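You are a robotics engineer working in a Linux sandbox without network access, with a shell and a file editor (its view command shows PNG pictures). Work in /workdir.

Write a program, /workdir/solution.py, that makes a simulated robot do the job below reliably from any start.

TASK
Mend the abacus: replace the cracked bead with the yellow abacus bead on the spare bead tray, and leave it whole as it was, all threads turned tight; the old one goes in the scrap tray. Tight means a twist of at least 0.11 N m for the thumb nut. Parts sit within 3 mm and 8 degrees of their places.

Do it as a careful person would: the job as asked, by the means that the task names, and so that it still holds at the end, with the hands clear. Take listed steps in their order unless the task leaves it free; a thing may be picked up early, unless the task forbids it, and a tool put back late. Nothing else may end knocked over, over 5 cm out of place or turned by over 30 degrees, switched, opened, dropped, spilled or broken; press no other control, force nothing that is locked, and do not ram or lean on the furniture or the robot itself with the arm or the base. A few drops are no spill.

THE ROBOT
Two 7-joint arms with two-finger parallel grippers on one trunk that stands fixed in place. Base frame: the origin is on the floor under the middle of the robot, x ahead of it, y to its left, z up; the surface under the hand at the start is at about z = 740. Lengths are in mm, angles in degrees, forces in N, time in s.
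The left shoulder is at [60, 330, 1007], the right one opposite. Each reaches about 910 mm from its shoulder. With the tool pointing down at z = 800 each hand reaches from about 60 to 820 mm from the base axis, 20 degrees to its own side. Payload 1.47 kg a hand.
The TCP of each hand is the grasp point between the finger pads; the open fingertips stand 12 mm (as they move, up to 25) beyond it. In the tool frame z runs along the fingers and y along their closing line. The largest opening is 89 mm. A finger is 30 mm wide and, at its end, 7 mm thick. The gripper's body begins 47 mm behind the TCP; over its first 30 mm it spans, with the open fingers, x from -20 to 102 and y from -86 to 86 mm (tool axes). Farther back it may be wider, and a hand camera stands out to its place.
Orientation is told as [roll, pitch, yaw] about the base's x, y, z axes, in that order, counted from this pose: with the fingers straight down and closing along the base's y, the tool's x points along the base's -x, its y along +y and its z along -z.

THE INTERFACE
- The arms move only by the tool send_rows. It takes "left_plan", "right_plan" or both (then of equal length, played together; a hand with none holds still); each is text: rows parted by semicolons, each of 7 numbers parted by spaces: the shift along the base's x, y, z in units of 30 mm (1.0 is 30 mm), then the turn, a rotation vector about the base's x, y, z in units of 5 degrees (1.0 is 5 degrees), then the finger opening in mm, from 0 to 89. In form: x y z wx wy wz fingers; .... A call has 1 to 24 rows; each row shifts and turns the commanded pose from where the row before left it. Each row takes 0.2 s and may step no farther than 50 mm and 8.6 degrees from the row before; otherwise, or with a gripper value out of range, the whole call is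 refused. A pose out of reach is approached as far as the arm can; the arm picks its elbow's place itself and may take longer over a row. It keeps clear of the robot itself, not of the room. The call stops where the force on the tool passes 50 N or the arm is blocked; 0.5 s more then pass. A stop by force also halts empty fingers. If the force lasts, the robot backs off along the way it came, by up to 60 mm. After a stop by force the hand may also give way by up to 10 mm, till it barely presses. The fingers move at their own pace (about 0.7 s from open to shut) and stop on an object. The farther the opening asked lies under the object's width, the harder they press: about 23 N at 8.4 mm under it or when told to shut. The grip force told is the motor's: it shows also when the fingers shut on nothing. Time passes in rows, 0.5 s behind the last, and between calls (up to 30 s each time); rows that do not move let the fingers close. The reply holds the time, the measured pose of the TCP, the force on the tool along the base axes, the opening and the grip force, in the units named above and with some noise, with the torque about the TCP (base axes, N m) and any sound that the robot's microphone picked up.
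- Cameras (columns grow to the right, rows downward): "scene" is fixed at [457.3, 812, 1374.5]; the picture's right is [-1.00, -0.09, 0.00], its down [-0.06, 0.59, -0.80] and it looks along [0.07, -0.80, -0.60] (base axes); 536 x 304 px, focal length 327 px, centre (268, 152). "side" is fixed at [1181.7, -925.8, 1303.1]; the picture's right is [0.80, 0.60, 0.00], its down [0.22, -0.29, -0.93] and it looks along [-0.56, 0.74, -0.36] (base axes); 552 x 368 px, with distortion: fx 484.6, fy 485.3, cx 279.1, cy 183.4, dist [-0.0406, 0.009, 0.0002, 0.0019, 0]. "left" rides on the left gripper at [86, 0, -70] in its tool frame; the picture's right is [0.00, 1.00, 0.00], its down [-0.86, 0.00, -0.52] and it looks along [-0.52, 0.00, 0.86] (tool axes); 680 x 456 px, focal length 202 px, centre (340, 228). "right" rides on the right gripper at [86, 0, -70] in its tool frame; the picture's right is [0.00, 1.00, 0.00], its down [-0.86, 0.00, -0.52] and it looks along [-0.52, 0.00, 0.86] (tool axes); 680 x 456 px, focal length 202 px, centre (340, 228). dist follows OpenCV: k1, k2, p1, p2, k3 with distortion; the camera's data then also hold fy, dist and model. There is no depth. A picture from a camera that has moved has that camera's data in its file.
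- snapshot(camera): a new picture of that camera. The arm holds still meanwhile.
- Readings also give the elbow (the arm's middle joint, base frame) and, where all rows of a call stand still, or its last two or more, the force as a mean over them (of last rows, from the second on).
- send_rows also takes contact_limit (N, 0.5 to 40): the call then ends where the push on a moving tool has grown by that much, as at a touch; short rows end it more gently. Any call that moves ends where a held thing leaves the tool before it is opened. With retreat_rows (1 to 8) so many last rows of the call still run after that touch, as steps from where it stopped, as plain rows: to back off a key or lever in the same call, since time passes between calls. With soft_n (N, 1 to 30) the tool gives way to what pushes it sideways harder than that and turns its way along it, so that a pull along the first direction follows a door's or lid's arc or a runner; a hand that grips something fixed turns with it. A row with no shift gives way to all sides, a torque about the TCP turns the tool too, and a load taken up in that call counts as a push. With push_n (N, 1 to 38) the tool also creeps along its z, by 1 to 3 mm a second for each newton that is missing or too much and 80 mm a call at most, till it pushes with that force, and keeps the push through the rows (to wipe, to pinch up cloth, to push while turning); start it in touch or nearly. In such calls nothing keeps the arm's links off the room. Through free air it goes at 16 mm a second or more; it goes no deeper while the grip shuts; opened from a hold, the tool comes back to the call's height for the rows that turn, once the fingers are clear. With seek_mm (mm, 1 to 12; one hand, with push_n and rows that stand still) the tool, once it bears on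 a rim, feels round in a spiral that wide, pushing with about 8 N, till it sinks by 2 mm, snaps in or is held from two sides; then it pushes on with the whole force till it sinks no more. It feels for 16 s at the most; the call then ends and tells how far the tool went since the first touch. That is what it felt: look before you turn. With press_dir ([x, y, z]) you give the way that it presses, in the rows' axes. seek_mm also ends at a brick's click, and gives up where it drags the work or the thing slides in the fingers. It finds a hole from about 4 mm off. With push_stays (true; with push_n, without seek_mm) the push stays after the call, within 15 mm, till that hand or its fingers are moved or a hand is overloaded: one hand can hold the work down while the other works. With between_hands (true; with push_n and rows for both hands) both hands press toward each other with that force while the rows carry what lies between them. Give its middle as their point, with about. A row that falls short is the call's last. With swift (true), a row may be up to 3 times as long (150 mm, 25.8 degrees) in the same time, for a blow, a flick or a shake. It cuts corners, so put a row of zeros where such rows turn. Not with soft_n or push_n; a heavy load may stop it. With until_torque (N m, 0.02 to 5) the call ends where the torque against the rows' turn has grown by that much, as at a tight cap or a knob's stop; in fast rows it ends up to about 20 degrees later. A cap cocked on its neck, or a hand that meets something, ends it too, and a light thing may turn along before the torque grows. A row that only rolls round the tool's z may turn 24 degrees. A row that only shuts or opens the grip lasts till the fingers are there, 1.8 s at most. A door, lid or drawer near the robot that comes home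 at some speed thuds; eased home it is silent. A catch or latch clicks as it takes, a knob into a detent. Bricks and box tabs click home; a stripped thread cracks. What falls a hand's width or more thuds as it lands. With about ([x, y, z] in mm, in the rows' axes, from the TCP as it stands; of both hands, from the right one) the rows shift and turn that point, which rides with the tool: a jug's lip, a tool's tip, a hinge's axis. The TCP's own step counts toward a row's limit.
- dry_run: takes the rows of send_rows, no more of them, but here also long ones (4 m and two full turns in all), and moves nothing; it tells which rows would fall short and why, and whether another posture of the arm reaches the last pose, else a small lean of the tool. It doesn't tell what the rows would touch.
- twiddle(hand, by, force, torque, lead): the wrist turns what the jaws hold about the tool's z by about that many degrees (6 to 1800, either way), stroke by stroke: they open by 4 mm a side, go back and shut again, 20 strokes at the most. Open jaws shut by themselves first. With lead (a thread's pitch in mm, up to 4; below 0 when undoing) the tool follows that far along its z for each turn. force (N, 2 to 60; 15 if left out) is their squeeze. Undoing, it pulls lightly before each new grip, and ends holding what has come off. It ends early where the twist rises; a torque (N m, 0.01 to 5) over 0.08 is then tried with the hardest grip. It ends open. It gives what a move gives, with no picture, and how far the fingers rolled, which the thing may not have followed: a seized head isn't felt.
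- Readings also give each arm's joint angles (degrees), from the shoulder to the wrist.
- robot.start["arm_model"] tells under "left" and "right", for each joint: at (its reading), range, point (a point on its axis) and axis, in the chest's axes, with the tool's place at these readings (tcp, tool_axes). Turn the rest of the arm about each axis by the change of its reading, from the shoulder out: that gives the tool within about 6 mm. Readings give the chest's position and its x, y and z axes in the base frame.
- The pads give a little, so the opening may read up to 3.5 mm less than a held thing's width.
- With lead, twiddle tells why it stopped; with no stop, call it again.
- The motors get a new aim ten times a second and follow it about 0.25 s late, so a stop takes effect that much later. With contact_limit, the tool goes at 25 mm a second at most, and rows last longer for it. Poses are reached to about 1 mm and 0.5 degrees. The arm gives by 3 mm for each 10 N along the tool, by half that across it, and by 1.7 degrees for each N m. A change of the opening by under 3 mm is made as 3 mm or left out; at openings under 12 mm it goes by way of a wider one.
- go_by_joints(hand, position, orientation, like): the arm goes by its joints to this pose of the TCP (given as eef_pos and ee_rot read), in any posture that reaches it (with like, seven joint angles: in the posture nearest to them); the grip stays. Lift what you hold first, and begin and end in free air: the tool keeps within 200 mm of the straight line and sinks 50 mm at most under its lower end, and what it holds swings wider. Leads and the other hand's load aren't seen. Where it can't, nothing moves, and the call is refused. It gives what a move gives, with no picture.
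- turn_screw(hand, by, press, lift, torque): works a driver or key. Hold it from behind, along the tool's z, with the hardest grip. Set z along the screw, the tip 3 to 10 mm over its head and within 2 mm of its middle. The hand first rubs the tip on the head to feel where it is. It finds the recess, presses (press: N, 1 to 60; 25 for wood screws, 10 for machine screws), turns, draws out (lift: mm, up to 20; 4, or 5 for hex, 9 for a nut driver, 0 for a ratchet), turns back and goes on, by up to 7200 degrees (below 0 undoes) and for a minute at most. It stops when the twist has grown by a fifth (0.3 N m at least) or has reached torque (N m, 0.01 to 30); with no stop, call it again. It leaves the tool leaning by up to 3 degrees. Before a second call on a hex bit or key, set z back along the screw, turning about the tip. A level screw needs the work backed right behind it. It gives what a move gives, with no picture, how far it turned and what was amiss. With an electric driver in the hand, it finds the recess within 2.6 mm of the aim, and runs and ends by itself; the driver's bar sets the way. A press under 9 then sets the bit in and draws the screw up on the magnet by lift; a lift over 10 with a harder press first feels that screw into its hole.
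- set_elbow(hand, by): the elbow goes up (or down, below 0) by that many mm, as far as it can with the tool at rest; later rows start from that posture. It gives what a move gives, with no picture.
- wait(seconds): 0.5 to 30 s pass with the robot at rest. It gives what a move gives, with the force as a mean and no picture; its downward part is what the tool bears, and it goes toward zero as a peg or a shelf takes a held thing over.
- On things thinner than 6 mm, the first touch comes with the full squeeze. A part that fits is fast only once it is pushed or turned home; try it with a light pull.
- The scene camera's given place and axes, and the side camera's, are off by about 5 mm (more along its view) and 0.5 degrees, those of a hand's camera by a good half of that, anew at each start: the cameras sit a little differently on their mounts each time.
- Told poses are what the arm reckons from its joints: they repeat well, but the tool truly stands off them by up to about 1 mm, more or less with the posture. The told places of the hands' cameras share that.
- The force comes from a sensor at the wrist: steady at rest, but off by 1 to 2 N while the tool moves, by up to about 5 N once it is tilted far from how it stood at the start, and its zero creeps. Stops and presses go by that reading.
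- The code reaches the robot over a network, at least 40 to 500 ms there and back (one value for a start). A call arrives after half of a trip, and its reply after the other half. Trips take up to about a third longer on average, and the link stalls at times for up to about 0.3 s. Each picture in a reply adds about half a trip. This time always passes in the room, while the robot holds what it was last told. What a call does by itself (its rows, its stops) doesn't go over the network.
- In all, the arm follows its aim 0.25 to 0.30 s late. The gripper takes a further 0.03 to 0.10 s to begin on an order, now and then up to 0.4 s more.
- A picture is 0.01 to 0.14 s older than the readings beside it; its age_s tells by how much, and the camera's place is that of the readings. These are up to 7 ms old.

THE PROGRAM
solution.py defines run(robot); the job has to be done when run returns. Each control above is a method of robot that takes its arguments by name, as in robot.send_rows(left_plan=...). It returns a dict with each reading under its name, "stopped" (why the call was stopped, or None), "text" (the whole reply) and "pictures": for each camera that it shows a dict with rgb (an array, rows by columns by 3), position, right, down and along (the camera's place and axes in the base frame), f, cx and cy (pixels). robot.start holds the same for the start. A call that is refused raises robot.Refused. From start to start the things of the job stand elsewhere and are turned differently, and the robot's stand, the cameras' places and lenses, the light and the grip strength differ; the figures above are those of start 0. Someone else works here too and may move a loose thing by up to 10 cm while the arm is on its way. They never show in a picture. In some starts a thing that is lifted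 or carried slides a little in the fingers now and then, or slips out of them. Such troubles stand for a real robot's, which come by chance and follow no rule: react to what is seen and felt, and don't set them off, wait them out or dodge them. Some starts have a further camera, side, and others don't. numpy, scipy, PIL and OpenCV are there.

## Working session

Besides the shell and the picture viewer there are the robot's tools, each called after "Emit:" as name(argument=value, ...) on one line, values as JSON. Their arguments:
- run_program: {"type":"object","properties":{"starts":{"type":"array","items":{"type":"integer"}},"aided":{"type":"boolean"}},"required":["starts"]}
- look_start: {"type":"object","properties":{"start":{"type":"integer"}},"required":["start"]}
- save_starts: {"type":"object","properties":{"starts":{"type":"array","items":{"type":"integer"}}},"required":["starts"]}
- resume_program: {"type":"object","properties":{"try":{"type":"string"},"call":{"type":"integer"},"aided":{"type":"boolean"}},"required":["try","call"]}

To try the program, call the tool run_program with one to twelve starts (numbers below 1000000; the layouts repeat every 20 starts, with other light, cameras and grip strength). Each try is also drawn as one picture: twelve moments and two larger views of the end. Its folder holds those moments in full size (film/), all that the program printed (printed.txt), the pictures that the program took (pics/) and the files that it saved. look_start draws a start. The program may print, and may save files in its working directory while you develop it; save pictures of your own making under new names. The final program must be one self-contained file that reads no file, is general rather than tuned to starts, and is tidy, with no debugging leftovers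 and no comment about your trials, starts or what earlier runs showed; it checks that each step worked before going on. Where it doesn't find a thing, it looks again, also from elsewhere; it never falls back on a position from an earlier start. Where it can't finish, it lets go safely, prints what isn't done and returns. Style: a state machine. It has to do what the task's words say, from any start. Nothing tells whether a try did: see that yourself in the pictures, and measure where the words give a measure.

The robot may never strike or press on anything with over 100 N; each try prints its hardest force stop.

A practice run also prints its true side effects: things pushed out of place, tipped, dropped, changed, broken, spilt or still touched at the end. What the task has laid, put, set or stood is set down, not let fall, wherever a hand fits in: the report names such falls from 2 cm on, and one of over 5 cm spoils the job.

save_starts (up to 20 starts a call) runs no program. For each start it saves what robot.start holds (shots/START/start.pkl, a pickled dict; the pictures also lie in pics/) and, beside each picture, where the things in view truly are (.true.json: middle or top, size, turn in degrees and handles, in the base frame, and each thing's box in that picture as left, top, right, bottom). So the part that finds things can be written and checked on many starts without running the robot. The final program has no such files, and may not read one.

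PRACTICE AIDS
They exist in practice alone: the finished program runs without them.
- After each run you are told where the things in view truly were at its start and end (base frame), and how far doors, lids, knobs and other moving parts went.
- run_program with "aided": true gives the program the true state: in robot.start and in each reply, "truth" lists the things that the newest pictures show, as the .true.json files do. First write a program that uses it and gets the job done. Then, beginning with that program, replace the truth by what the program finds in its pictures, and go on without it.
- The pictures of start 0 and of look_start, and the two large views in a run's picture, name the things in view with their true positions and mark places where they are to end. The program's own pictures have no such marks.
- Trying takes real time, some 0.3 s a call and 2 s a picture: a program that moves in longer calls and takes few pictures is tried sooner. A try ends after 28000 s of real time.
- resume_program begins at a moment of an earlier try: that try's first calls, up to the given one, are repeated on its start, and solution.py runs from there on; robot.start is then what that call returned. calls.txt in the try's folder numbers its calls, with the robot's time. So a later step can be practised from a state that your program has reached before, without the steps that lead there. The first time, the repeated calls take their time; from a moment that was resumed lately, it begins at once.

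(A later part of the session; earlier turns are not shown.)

```bash
cd /workdir; cat src/a_geom.py src/d_parts.py src/f_bench.py src/g_plan.py src/z_dev.py
```

```text
"""Mend the abacus: take it apart, swap the cracked bead for the spare one, and put it together again.

Lengths are in mm, angles in degrees, forces in N.  The abacus has its own frame: the origin lies on the
table under the middle rod, y runs along the row of rods towards the blue beads, z points up.
"""
from collections import Counter
from contextlib import suppress
from copy import copy
from enum import Enum
from functools import cached_property

import cv2
import numpy as np
from scipy.spatial import ConvexHull
from scipy.spatial.transform import Rotation

TABLE = 740.0
UP = np.array([0.0, 0.0, 1.0])


# ---------------------------------------------------------------- geometry

def wrap(angle, period=360.0):
    return (angle + period / 2) % period - period / 2


def turn(rotvec):
    return Rotation.from_rotvec(rotvec, degrees=True).as_matrix()


def towards(angle):
    return np.array([np.cos(np.radians(angle)), np.sin(np.radians(angle)), 0.0])


def bearing(vector):
    return np.degrees(np.arctan2(vector[1], vector[0]))


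def at_height(point, z):
    return np.array([point[0], point[1], z], float)


def apart(a, b):
    """Distance as seen from above."""
    return float(np.hypot(a[0] - b[0], a[1] - b[1]))


class Pose:
    """A rigid placement: origin p and axes R."""

    def __init__(self, p, R=np.eye(3)):
        self.p, self.R = np.array(p, float), R

    @staticmethod
    def upright(p, yaw=0.0):
        return Pose(p, turn([0, 0, yaw]))

    def __call__(self, points):
        return np.asarray(points, float) @ self.R.T + self.p

    def __mul__(self, other):
        return Pose(self(other.p), self.R @ other.R)

    def inverse(self):
        return Pose(-self.p @ self.R, self.R.T)

    def nudged(self, step):
        """Shifted along and turned about its own axes."""
        return self * Pose(step[:3], turn(step[3:]))

    def shifted(self, vector):
        return Pose(self.p + vector, self.R)

    @property
    def yaw(self):
        return bearing(self.R[:, 0])

    @property
    def lean(self):
        return np.degrees(np.arccos(np.clip(self.R[2, 2], -1, 1)))


# ---------------------------------------------------------------- shapes

class Solid:
    """A convex piece of a model.  Its outline is looked for by its colour, its lines by any contrast."""

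    def __init__(self, corners, colour=None, lines=(), coarse=None):
        self.corners, self.colour, self.lines = np.array(corners, float), colour, list(lines)
        hull = ConvexHull(self.corners if coarse is None else coarse)
        self.planes = np.unique(hull.equations.round(5), axis=0)

    def shifted(self, vector):
        moved = copy(self)
        moved.corners, moved.lines = self.corners + vector, [line + vector for line in self.lines]
        moved.planes = self.planes - np.outer(self.planes[:, :3] @ vector, [0, 0, 0, 1])
        return moved


def circle(radius, y, z, count=36):
    angle = np.arange(count) * 2 * np.pi / count
    return np.column_stack([radius * np.cos(angle), y + radius * np.sin(angle), np.full(count, z)])


def box_corners(xs, ys, zs):
    return np.array([(x, y, z) for x in xs for y in ys for z in zs], float)


def lathe(profile, y=0.0, z=0.0, colour='any'):
    """A round solid from (radius, height) pairs."""
    fine, coarse = (np.vstack([circle(r, y, z + h, count) for r, h in profile]) for count in (36, 12))
    return Solid(fine, colour, coarse=coarse)


def block(width, length, foot, top, holes=()):
    """A box with round holes (y, radius) in its top."""
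    corners = box_corners((-width / 2, width / 2), (-length / 2, length / 2), (foot, top))
    lines = [corners[[i, i | bit]] for i in range(8) for bit in (1, 2, 4) if not i & bit]
    lines += [circle(radius, y, top, 24)[np.arange(25) % 24] for y, radius in holes]
    return Solid(corners, lines=lines)


ROD_PITCH, POST_Y = 50.0, 94.0
BEAD_HEIGHT, BAR_HEIGHT, NUT_HEIGHT = 18.0, 12.0, 25.0
BASE_TOP, BEAM_SEAT, RAIL_SEAT, ROD_TIP, THREAD_TIP = 24.0, 114.0, 158.0, 169.0, 182.0
BEAD_PROFILE = [(8, 0), (17.9, 5.2), (17.9, 12.8), (8, 18)]


def bead_shape(colour, y=0.0, z=0.0):
    return [lathe(BEAD_PROFILE, y, z, colour)]


def bar_shape(rod_hole, post_hole):
    holes = [(y, rod_hole) for y in (-ROD_PITCH, 0, ROD_PITCH)] + [(y, post_hole) for y in (-POST_Y, POST_Y)]
    return [block(28, 220, 0, BAR_HEIGHT, holes)]


def nut_shape():
    return [lathe([(8.5, 0), (8.5, 13)]), lathe([(13.7, 13), (13.7, NUT_HEIGHT)])]


def frame_shape():
    """What is never taken off the abacus."""
    solids = [block(79.4, 219.4, 0, 22.4)]
    for y in (-POST_Y, POST_Y):
        solids.append(lathe([(8.7, BASE_TOP), (8.7, BEAM_SEAT)], y))
        solids.append(lathe([(5.4, BEAM_SEAT), (5.4, RAIL_SEAT)], y))
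        solids.append(lathe([(3, RAIL_SEAT), (3, ROD_TIP - 3), (1.6, ROD_TIP - 1)], y))
    for y, colour, count, tip in ((ROD_PITCH, 'blue', 4, ROD_TIP), (0, 'yellow', 3, THREAD_TIP),
                                  (-ROD_PITCH, 'green', 4, ROD_TIP)):
        solids.append(lathe([(2.9, BASE_TOP), (2.9, tip - 2), (1.7, tip)], y))
        for level in range(count):
            solids += bead_shape(colour, y, BASE_TOP + level * BEAD_HEIGHT)
    return solids


def abacus_bounds():
    return [block(84, 224, 0, BASE_TOP + 2), block(40, 224, 0, ROD_TIP + 3), block(32, 32, 0, 198)]


def fingertip(gap):
    """How far the fingertips stand beyond the TCP."""
    return float(np.interp(gap, [0, 28, 36, 45, 50, 60, 89], [24.6, 25.2, 24.9, 23.9, 23.2, 21.4, 12.4]))


def hand_shape(gap):
    """The fingers, their links and the palm, in the tool frame."""
    tip, half = fingertip(gap), gap / 2
    solids = [Solid(box_corners((-38, 40), (-65, 65), (-150, -50)))]
    for side in (-1, 1):
        solids.append(Solid(np.vstack([box_corners((-16, 16), (half, half + 9), (tip,)),
                                       box_corners((-16, 16), (half, half + 14), (tip - 45,))]) * [1, side, 1]))
        solids.append(Solid(np.vstack([box_corners((-16, 16), (half + 2, half + 22), (tip - 40,)),
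                                       box_corners((-16, 16), (half, half + 42), (-55,))]) * [1, side, 1]))
    return solids


def hand_points(gap):
    """Points on those sides of the hand and wrist that may meet things on the table, in the tool frame."""
    tip, half = fingertip(gap), gap / 2
    rings = [((-15, 0, 15), half + 9, tip), ((-15, 15), half + 14, tip - 20), ((-16, 16), half + 22, -20),
             ((-16, 16), half + 42, -52), ((-38, 0, 38, 102), 30, -50), ((-38, 38), 65, -52), ((-38, 38), 65, -100),
             ((-48,), 30, -100), ((-50,), 35, -140), ((-55,), 35, -180), ((-60,), 35, -220)]
    return np.vstack([box_corners(xs, (-y, y), (z,)) for xs, y, z in rings])


# ---------------------------------------------------------------- the parts

TRAY_FLOOR = 4.0


class Place(Enum):
    ABACUS, HAND, TABLE, SCRAP_TRAY, UNKNOWN = range(5)


class Part:
    """A loose part.  Its frame has the origin in the middle of its foot; the fingers close along its x."""
    tilt, overhang, swing = 0.0, 0.0, 0.0
    turns = (90.0, -90.0)     # the hand's headings against the abacus with which it can be gripped there
    stations = (0.0,)         # where along it the hand has to fit when it lies on the table

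    def __init__(self, name, shape, colour, y, z, place=Place.ABACUS):
        self.name, self.shape, self.colour, self.place = name, shape, colour, place
        self.seat = np.array([0.0, y, z])
        self.pose = None      # where it was last known to lie
        self.in_hand = None   # its pose in the tool frame
        self.spot = None      # the place on the table that is kept for it
        self.turn = None      # the one of its turns with which it was taken off

    @property
    def seat_opening(self):
        return self.opening

    @property
    def level(self):
        """The height of what it lies on."""
        return TABLE + TRAY_FLOOR if self.pose is None else self.pose.p[2]

    @property
    def bite(self):
        """How far it could slide down before it left the fingertips."""
        return (fingertip(self.width) - self.in_hand(self.shoulder * UP)[2]) / np.cos(np.radians(self.tilt))

    def on_seat(self):
        return [solid.shifted(self.seat) for solid in self.shape]

    def tcp(self, foot, heading):
        """Where the TCP has to be to grip it."""
        return foot + self.grip_height * UP - self.overhang * towards(heading)

    def hand_around(self, heading):
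        """The open hand's points, from the part's foot."""
        return np.vstack([Pose(self.tcp(station * towards(heading), heading), tool_axes(heading, self.tilt))(
            hand_points(self.opening)) for station in self.stations])

    def outline(self, pose):
        """The room that it takes on the table."""
        return pose(circle(24, 0, 0, 12))

    def headings(self, pose):
        """The headings with which it can be taken from the table, and what speaks against each."""
        return [(heading, 0) for heading in np.arange(-180.0, 180.0, 15.0)]


class Nut(Part):
    width, shoulder, opening, grip_height = 27.6, NUT_HEIGHT, 44.0, 31.0

    def search(self, view, grid, covers):
        return search_round(view, grid, covers, self.colour, 14, self.level + 19)


class Bead(Part):
    width, shoulder, opening = 35.0, 12.8, 52.0

    def search(self, view, grid, covers):
        return search_round(view, grid, covers, self.colour, 18, self.level + 9)


class RedBead(Bead):
    """It is gripped deeply, with the fingertips on either side of the bar that it lies on."""
    grip_height = 19.5

    def headings(self, pose):
        return Bar.headings(self, pose) if pose.p[2] > TABLE + BAR_HEIGHT / 2 else super().headings(pose)


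class LowBead(Bead):
    """It sits so far down its rod that the hand has to lean, with the fingers between the neighbouring beads."""
    tilt, overhang, grip_height, seat_opening = 35.0, 4.6, 30.0, 41.7
    turns = (0.0, 180.0)


class Bar(Part):
    width, shoulder, opening, grip_height, swing = 28.0, BAR_HEIGHT, 46.0, 26.0, 4.0

    def search(self, view, grid, covers):
        return search_bar(view, grid, covers, self.colour)

    def outline(self, pose):
        fingers = box_corners((-32, 32), (min(self.stations) - 15, max(self.stations) + 15), (0,))
        return pose(np.vstack([box_corners((-14, 14), np.linspace(-110, 110, 15), (0,)), fingers]))

    def headings(self, pose):
        return [(pose.yaw + 90, 0), (pose.yaw - 90, 15)]


class Rail(Bar):
    """While it lies on the table, the red beads are kept on it."""
    stations = (72.0, 25.0, -25.0)


# ---------------------------------------------------------------- what is known of the bench

NUT_SEAT, THREAD_LENGTH = RAIL_SEAT + BAR_HEIGHT, 6.5
CLEAR_OF_RODS = THREAD_TIP + 8


class Bench:
    """Where everything is, kept up to date from the pictures."""

    def __init__(self):
        low_seat = BASE_TOP + 3 * BEAD_HEIGHT
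        self.nut = Nut('thumb nut', nut_shape(), 'black', 0, NUT_SEAT)
        self.rail = Rail('top rail', bar_shape(3.6, 3.6), 'warm', 0, RAIL_SEAT)
        self.beam = Bar('beam', bar_shape(4.3, 7), 'pale', 0, BEAM_SEAT)
        self.reds = [RedBead(f'{name} red bead', bead_shape('red'), 'red', y, BEAM_SEAT + BAR_HEIGHT)
                     for name, y in (('first', ROD_PITCH), ('second', 0), ('third', -ROD_PITCH))]
        self.cracked = LowBead('cracked bead', bead_shape('yellow'), 'yellow', 0, low_seat)
        self.spare = LowBead('spare bead', bead_shape('yellow'), 'yellow', 0, low_seat, Place.UNKNOWN)
        self.upper_parts = [self.nut, self.rail, *self.reds, self.beam]
        self.parts = self.upper_parts + [self.cracked, self.spare]
        self.frame, self.bounds = frame_shape(), abacus_bounds()
        self.abacus = self.scrap_tray = None
        self.map = TableMap()

    def at(self, *places):
        return [part for part in self.parts if part.place in places]

    @property
    def held(self):
        return next(iter(self.at(Place.HAND)), None)

    def seat(self, part, height=None):
        return self.abacus(part.seat if height is None else at_height(part.seat, height))

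    def abacus_shape(self, without=None):
        return self.frame + [solid for part in self.at(Place.ABACUS) if part is not without for solid in part.on_seat()]

    def load(self, view):
        return [(part.shape, view.tool * part.in_hand) for part in self.at(Place.HAND)]

    def lying(self, without=None):
        return [(part.shape, part.pose) for part in self.at(Place.TABLE, Place.SCRAP_TRAY) if part is not without]

    def covers(self, view, without=None):
        return [(self.bounds, self.abacus)] + self.load(view) + self.lying(without)

    def chart(self, view):
        self.map.update(view, self.abacus, [(self.bounds, self.abacus)] + self.load(view), self.lying())

    def room(self, part=None, tray=None, abacus=True):
        """The free space for that part, with the places kept for the others taken."""
        outlines = [other.outline(other.pose if other.place is Place.TABLE else other.spot) for other in self.parts
                    if other is not part and (other.place is Place.TABLE or other.spot is not None)]
        if tray is None and self.scrap_tray is not None:
            outlines.append(self.scrap_tray + circle(60, 0, 0, 12))
        return self.map.room(self.abacus if abacus else None, outlines, tray)

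    def measure_abacus(self, view, rough=None):
        """Bring the abacus's pose up to date; tells whether the view shows it near the place expected."""
        shapes = [self.abacus_shape()]
        shapes += [shapes[0] + part.on_seat() for part in self.at(Place.UNKNOWN) if part.pose is not None]
        start, covers = Pose.upright(at_height((rough or self.abacus).p, TABLE), (rough or self.abacus).yaw), self.load(view)
        for searches in ([] if rough else [[(4, 2)]]) + [[(25, 7), (6, 2)]]:
            for shape in shapes:
                pose = start
                for reach, swing in searches:
                    pose = capture([view], shape, pose, reach, swing, covers)
                pose, share = fit([view], shape, pose, (5, 5, 1, 0, 0, 3), covers)
                if share > 0.6:
                    self.abacus = pose
                    return True
        return False

    def measure_held(self, view):
        """Bring the held part's pose in the hand up to date, if the view shows it well enough."""
        part = self.held
        if part is None:
            return
        pose, doubt = view.tool * part.in_hand, (1, 3, 2, 1 + part.swing, 0, part.swing / 4)
        found = fit([view], part.shape, pose, doubt)
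        if found[1] < 0.8:
            for reach in (5, 12):
                other = fit([view], part.shape, capture([view], part.shape, pose, reach, part.swing * reach / 5,
                                                        axes=(1, 2, 3)), doubt)
                found = other if other[1] > found[1] + 0.1 else found
        if found[1] > 0.45:
            part.in_hand = view.tool.inverse() * found[0]

    def refine(self, part, views, pose, reach):
        """The exact pose of a part that lies near that one, and how well the last view shows it.
        Its height can only be told from more than one view."""
        covers = self.covers(views[-1], without=part)
        pose = capture(views[-1:], part.shape, pose, reach, part.swing, covers)
        pose, _ = fit(views, part.shape, pose, (3, 3, 5 if views[1:] else 0.5, 0, 0, part.swing), covers)
        return pose, support(views[-1:], part.shape, pose, covers)

    def measure_lying(self, part, views, reach):
        """Bring a lying part's pose up to date; tells whether the last view shows it near the place expected."""
        ray, found = part.pose.p - views[0].camera.p, (None, 0.0)
        for lift in (0, -12, 12, 24) if views[1:] else (0,):
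            if found[1] < 0.7 and part.level + lift > TABLE - 5:
                other = self.refine(part, views, part.pose.shifted(ray * lift / ray[2]), reach)
                found = other if other[1] > found[1] else found
        if found[1] > 0.5:
            part.pose = found[0]
        return found[1] > 0.5

    def sight(self, part, view, centre, reach):
        """Look for a part round that point; tells whether it was found.  The spare is first known by its white tray."""
        yaw, covers, found = part.pose.yaw if part.pose else 0.0, self.covers(view, without=part), []
        for rough in part.search(view, Grid.around(centre, reach, 2.0), covers):
            if part.pose is None or apart(rough.p, part.pose.p) < 10:
                rough.p[2] = part.level
            pose, share = self.refine(part, [view], rough, 6)
            ground = pose(circle(29, 0, 0))
            white = sample(view.colour('pale'), view.project(ground[view.shows(ground, covers)]))
            near = any(spare_reach(side, pose.p + 30 * UP, bearing(pose.p - shoulder), 35) > 0
                       for side, shoulder in SHOULDERS.items())
            if near and (share > 0.68 if part.pose else share > 0.75 and white.sum() > 0.65 * max(len(white), 12)):
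                found.append((share - apart(pose.p, centre) / 5000, pose))
        if found:
            pose = max(found, key=lambda candidate: candidate[0])[1]
            part.pose = Pose.upright(pose.p, yaw + (wrap(pose.yaw - yaw, 180) if isinstance(part, Bar) else 0))
            scrapped = part is self.cracked and apart(pose.p, self.scrap_tray) < 55
            part.place = Place.SCRAP_TRAY if scrapped else Place.TABLE
        return bool(found)

    def sight_scrap_tray(self, view):
        found = search_scrap_tray(view, [(self.bounds, self.abacus)] + self.load(view))
        if found is not None:
            self.scrap_tray = found
        return found is not None

    def height_over_seat(self, part, view):
        """How far above its seat the view shows the part, or None if it is not there."""
        covers = [(self.abacus_shape(without=part), self.abacus)]
        heights = np.arange(-3.0, 5.1, 0.5)
        edge_sets = [Edges(view, part.shape, Pose(self.seat(part) + z * UP, self.abacus.R), 2, covers) for z in heights]
        scores = [edges.nearest(np.zeros(len(edges.points)), 1.0)[1].sum() / max(len(edges.points), 8)
                  for edges in edge_sets]
        best = int(np.argmax(scores))
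        agree = edge_sets[best].agreement()
        return float(heights[best]) if agree.sum() > 0.5 * max(len(agree), 8) else None


# ---------------------------------------------------------------- choosing grips and places

def seat_heading(bench, arm, part):
    """The heading with which that arm serves the part's seat, or None."""
    foot, options = bench.seat(part, CLEAR_OF_RODS), []
    for turn_angle in part.turns:
        heading = arm.unwound(bench.abacus.yaw + turn_angle, foot)
        wound = abs(heading - arm.facing(foot))
        if wound < WRIST_RANGE - 15 - part.tilt and arm.reaches(part.tcp(foot, heading), heading, part.tilt):
            options.append((turn_angle != part.turn, wound, heading))
    return min(options)[2] if options else None


def table_heading(arm, part, pose, room, least=0.0):
    """The heading that leaves that arm's hand most room at a part lying there, or None."""
    options = []
    for heading, penalty in part.headings(pose):
        heading = arm.unwound(heading, pose.p)
        wound = abs(heading - arm.facing(pose.p))
        if wound < WRIST_RANGE - 15 - part.tilt and arm.reaches(part.tcp(pose.p, heading) + 60 * UP, heading, part.tilt):
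            clearance = room.clearance(part.hand_around(heading), pose.p[None])[0]
            if clearance >= least:
                options.append((min(clearance, 25) - wound / 20 - penalty, heading))
    return max(options)[1] if options else None


def spot_clearance(part, room, places, heading):
    outline = part.outline(Pose.upright(np.zeros(3), heading - 90))
    return np.minimum(room.clearance(np.vstack([outline, part.hand_around(heading)]), places),
                      room.inland(outline, places) - 20)


def free_spot(bench, arms, part, room):
    """A place near the abacus where the first arm can set the part down, and where all can take it up."""
    places = Grid((250, 900), (-750, 950), 12.0).points(TABLE).reshape(-1, 3)
    places = places[(room.clearance(np.zeros((1, 3)), places) > 20) & (room.inland(np.zeros((1, 3)), places) > 30)]
    headings, costs = np.arange(-135.0, 136.0, 15.0), []
    for arm in arms:
        away = places - SHOULDERS[arm.side]
        cost = np.full((len(headings), len(places)), np.inf)
        for row, heading in zip(cost, headings):
            wound = np.abs(heading - bearing(away.T))
            stretch = np.min([spare_reach(arm.side, part.tcp(places + station * towards(heading), heading) + 60 * UP,
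                                          heading, part.tilt) for station in part.stations], axis=0)
            usable = (wound < 100 - part.tilt) & (stretch > 35) & (np.hypot(*away.T[:2]) > 350 + 3 * part.tilt)
            if usable.any():
                clearance = spot_clearance(part, room, places[usable], heading)
                row[usable] = np.where(clearance > 8, wound[usable] / 10 - 3 * np.minimum(clearance, 20), np.inf)
        costs.append(cost)
    total = costs[0] + sum(cost.min(axis=0) for cost in costs[1:]) + np.linalg.norm(places - bench.abacus.p, axis=1) / 8 \
        - np.minimum(room.inland(np.zeros((1, 3)), places), 160) / 5
    if not np.isfinite(total).any():
        raise Setback(f'there is no room to set the {part.name} down')
    heading, place = np.unravel_index(total.argmin(), total.shape)
    return Pose.upright(places[place], headings[heading] - 90)


def tool_for(part, foot, heading):
    """The TCP, heading and tilt that stand the held part upright at foot, turned as that heading means it to be."""
    up = part.in_hand.R[:, 2]
    tilt = np.degrees(np.arctan2(up[0], -up[2]))
    heading += wrap(heading - 90 - Pose(foot, tool_axes(heading, tilt) @ part.in_hand.R).yaw, 180)
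    return foot - tool_axes(heading, tilt) @ part.in_hand.p, heading, tilt


def free_shift(bench, cost_of):
    """The cheapest shift of the abacus that ends on free table; cost_of prices an array of shifts."""
    shifts = Grid.around(np.zeros(2), 160, 4.0).points(0.0).reshape(-1, 3)
    base = box_corners((-40, 0, 40), np.linspace(-110, 110, 12), (0,)) @ bench.abacus.R.T
    room, places = bench.room(abacus=False), bench.abacus.p + shifts
    cost = np.where((room.clearance(base, places) > 6) & (room.inland(base, places) > 3), cost_of(shifts), np.inf)
    return shifts[cost.argmin()] if np.isfinite(cost).any() else None


# ---- development hooks
import pickle as _pk, time as _tm, traceback as _tb, builtins as _bi
LOG = []; TAG = ['']; NOTES = []; MOUNTS = {}; JOB = []; T0 = _tm.time()
_call = Link.call
def _logged(self, control, **arguments):
    t = _tm.time()
    if len(LOG) > 1300 or t - T0 > 4200: raise RuntimeError('dev budget')
    reply = _call(self, control, **arguments)
    pics = {c: {k: v for k, v in p.items() if k != 'rgb'} for c, p in reply.get('pictures', {}).items()}
    bench = None
    if control == 'snapshot' and JOB:
        b = JOB[0].bench; P = lambda p: None if p is None else (p.p.copy(), p.R.copy())
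        bench = dict(abacus=P(b.abacus), tray=b.scrap_tray, parts=[(p.place.name, P(p.pose), P(p.in_hand), p.seat.copy(), P(p.spot)) for p in b.parts])
    LOG.append(dict(control=control, args=arguments, reply={k: v for k, v in reply.items() if k != 'pictures' and not k.startswith(('left_', 'right_', 'chest'))}, pics=pics, tag=TAG[0], wall=_tm.time() - t, bench=bench,
                    read={k: v for k, v in self.readings.items() if k.startswith(('left_', 'right_', 'clock'))}, mounts=dict(MOUNTS)))
    if len(LOG) % 100 == 0: _save()
    return reply
Link.call = _logged
_look = Arm.look
def _looked(self):
    MOUNTS[self.side] = self.mount
    return _look(self)
Arm.look = _looked
def _save():
    _pk.dump(LOG, open('log.pkl', 'wb')); open('notes.txt', 'w').write('\n'.join(NOTES) + '\n')
def note(*a): NOTES.append('[%d %.0fs] ' % (len(LOG), LOG[-1]['read']['clock'] if LOG else 0) + ' '.join(map(str, a)))
def print(*a): note('PRINT', *a); _bi.print('[%d]' % len(LOG), TAG[0], *[str(x)[:160] for x in a])
np.set_printoptions(precision=1, suppress=True, linewidth=200)
def _wrap_state(name):
    f = getattr(Job, name)
    def g(self):
        TAG[0] = name + ':' + (self.part.name if self.part else ''); note('==', TAG[0], self.arm and self.arm.side, 'wall %.0f' % (_tm.time() - T0))
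        return f(self)
    setattr(Job, name, g)
for _s in State:
    if _s.name not in ('DONE', 'PLAN'): _wrap_state(_s.name.lower())
_fit = fit; LAST = [0]
def fit(*a, **k):
    r = _fit(*a, **k); LAST[0] = r[1]; return r
def _wrap(cls, name, show):
    f = getattr(cls, name)
    def g(self, *a, **k):
        r = f(self, *a, **k); t = show(self, a, r)
        if t is not None and t is not False: note('  ', name, t)
        return r
    setattr(cls, name, g)
_wrap(Bench, 'measure_abacus', lambda b, a, r: '%s %s %.1f s%.2f' % (r, b.abacus.p, b.abacus.yaw, LAST[0]) if b.abacus else r)
_wrap(Bench, 'measure_held', lambda b, a, r: b.held and '%s %s bite %.0f s%.2f' % (b.held.in_hand.p, Rotation.from_matrix(b.held.in_hand.R.T @ tool_axes(90, b.held.tilt).T).as_rotvec(degrees=True), b.held.bite, LAST[0]))
_wrap(Bench, 'refine', lambda b, a, r: '%s %s %.1f s%.2f' % (a[0].name, r[0].p, r[0].yaw, r[1]))
_wrap(Bench, 'sight_scrap_tray', lambda b, a, r: b.scrap_tray if r else r)
_wrap(Bench, 'height_over_seat', lambda b, a, r: (a[0].name, r))
_wrap(Job, 'calibrate_camera', lambda j, a, r: (j.arm.side, j.arm.mount.round(2).tolist(), j.bench.abacus.p))
_wrap(Job, 'lower_onto', lambda j, a, r: 'off %s F%s' % (j.arm.pose.p - a[1], j.arm.read('contact_force')))
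_wrap(Arm, 'feel', lambda m, a, r: '%s to %s at %s F%s' % (r, np.asarray(a[0]), m.pose.p, m.read('contact_force')))
_wrap(Arm, 'roll', lambda m, a, r: '%.0f %s at %s hd %.0f F%s Tz %.2f' % (a[0], r, m.pose.p, m.heading, m.read('contact_force'), m.read('wrist_torque')[2]))
def run(robot):
    JOB.append(Job(robot))
    try: JOB[0].run()
    except Exception: _bi.print(_tb.format_exc()[-900:])
    _bi.print('calls', len(LOG), 'clock', LOG[-1]['read']['clock'], 'wall %.0f' % (_tm.time() - T0)); _save()
```

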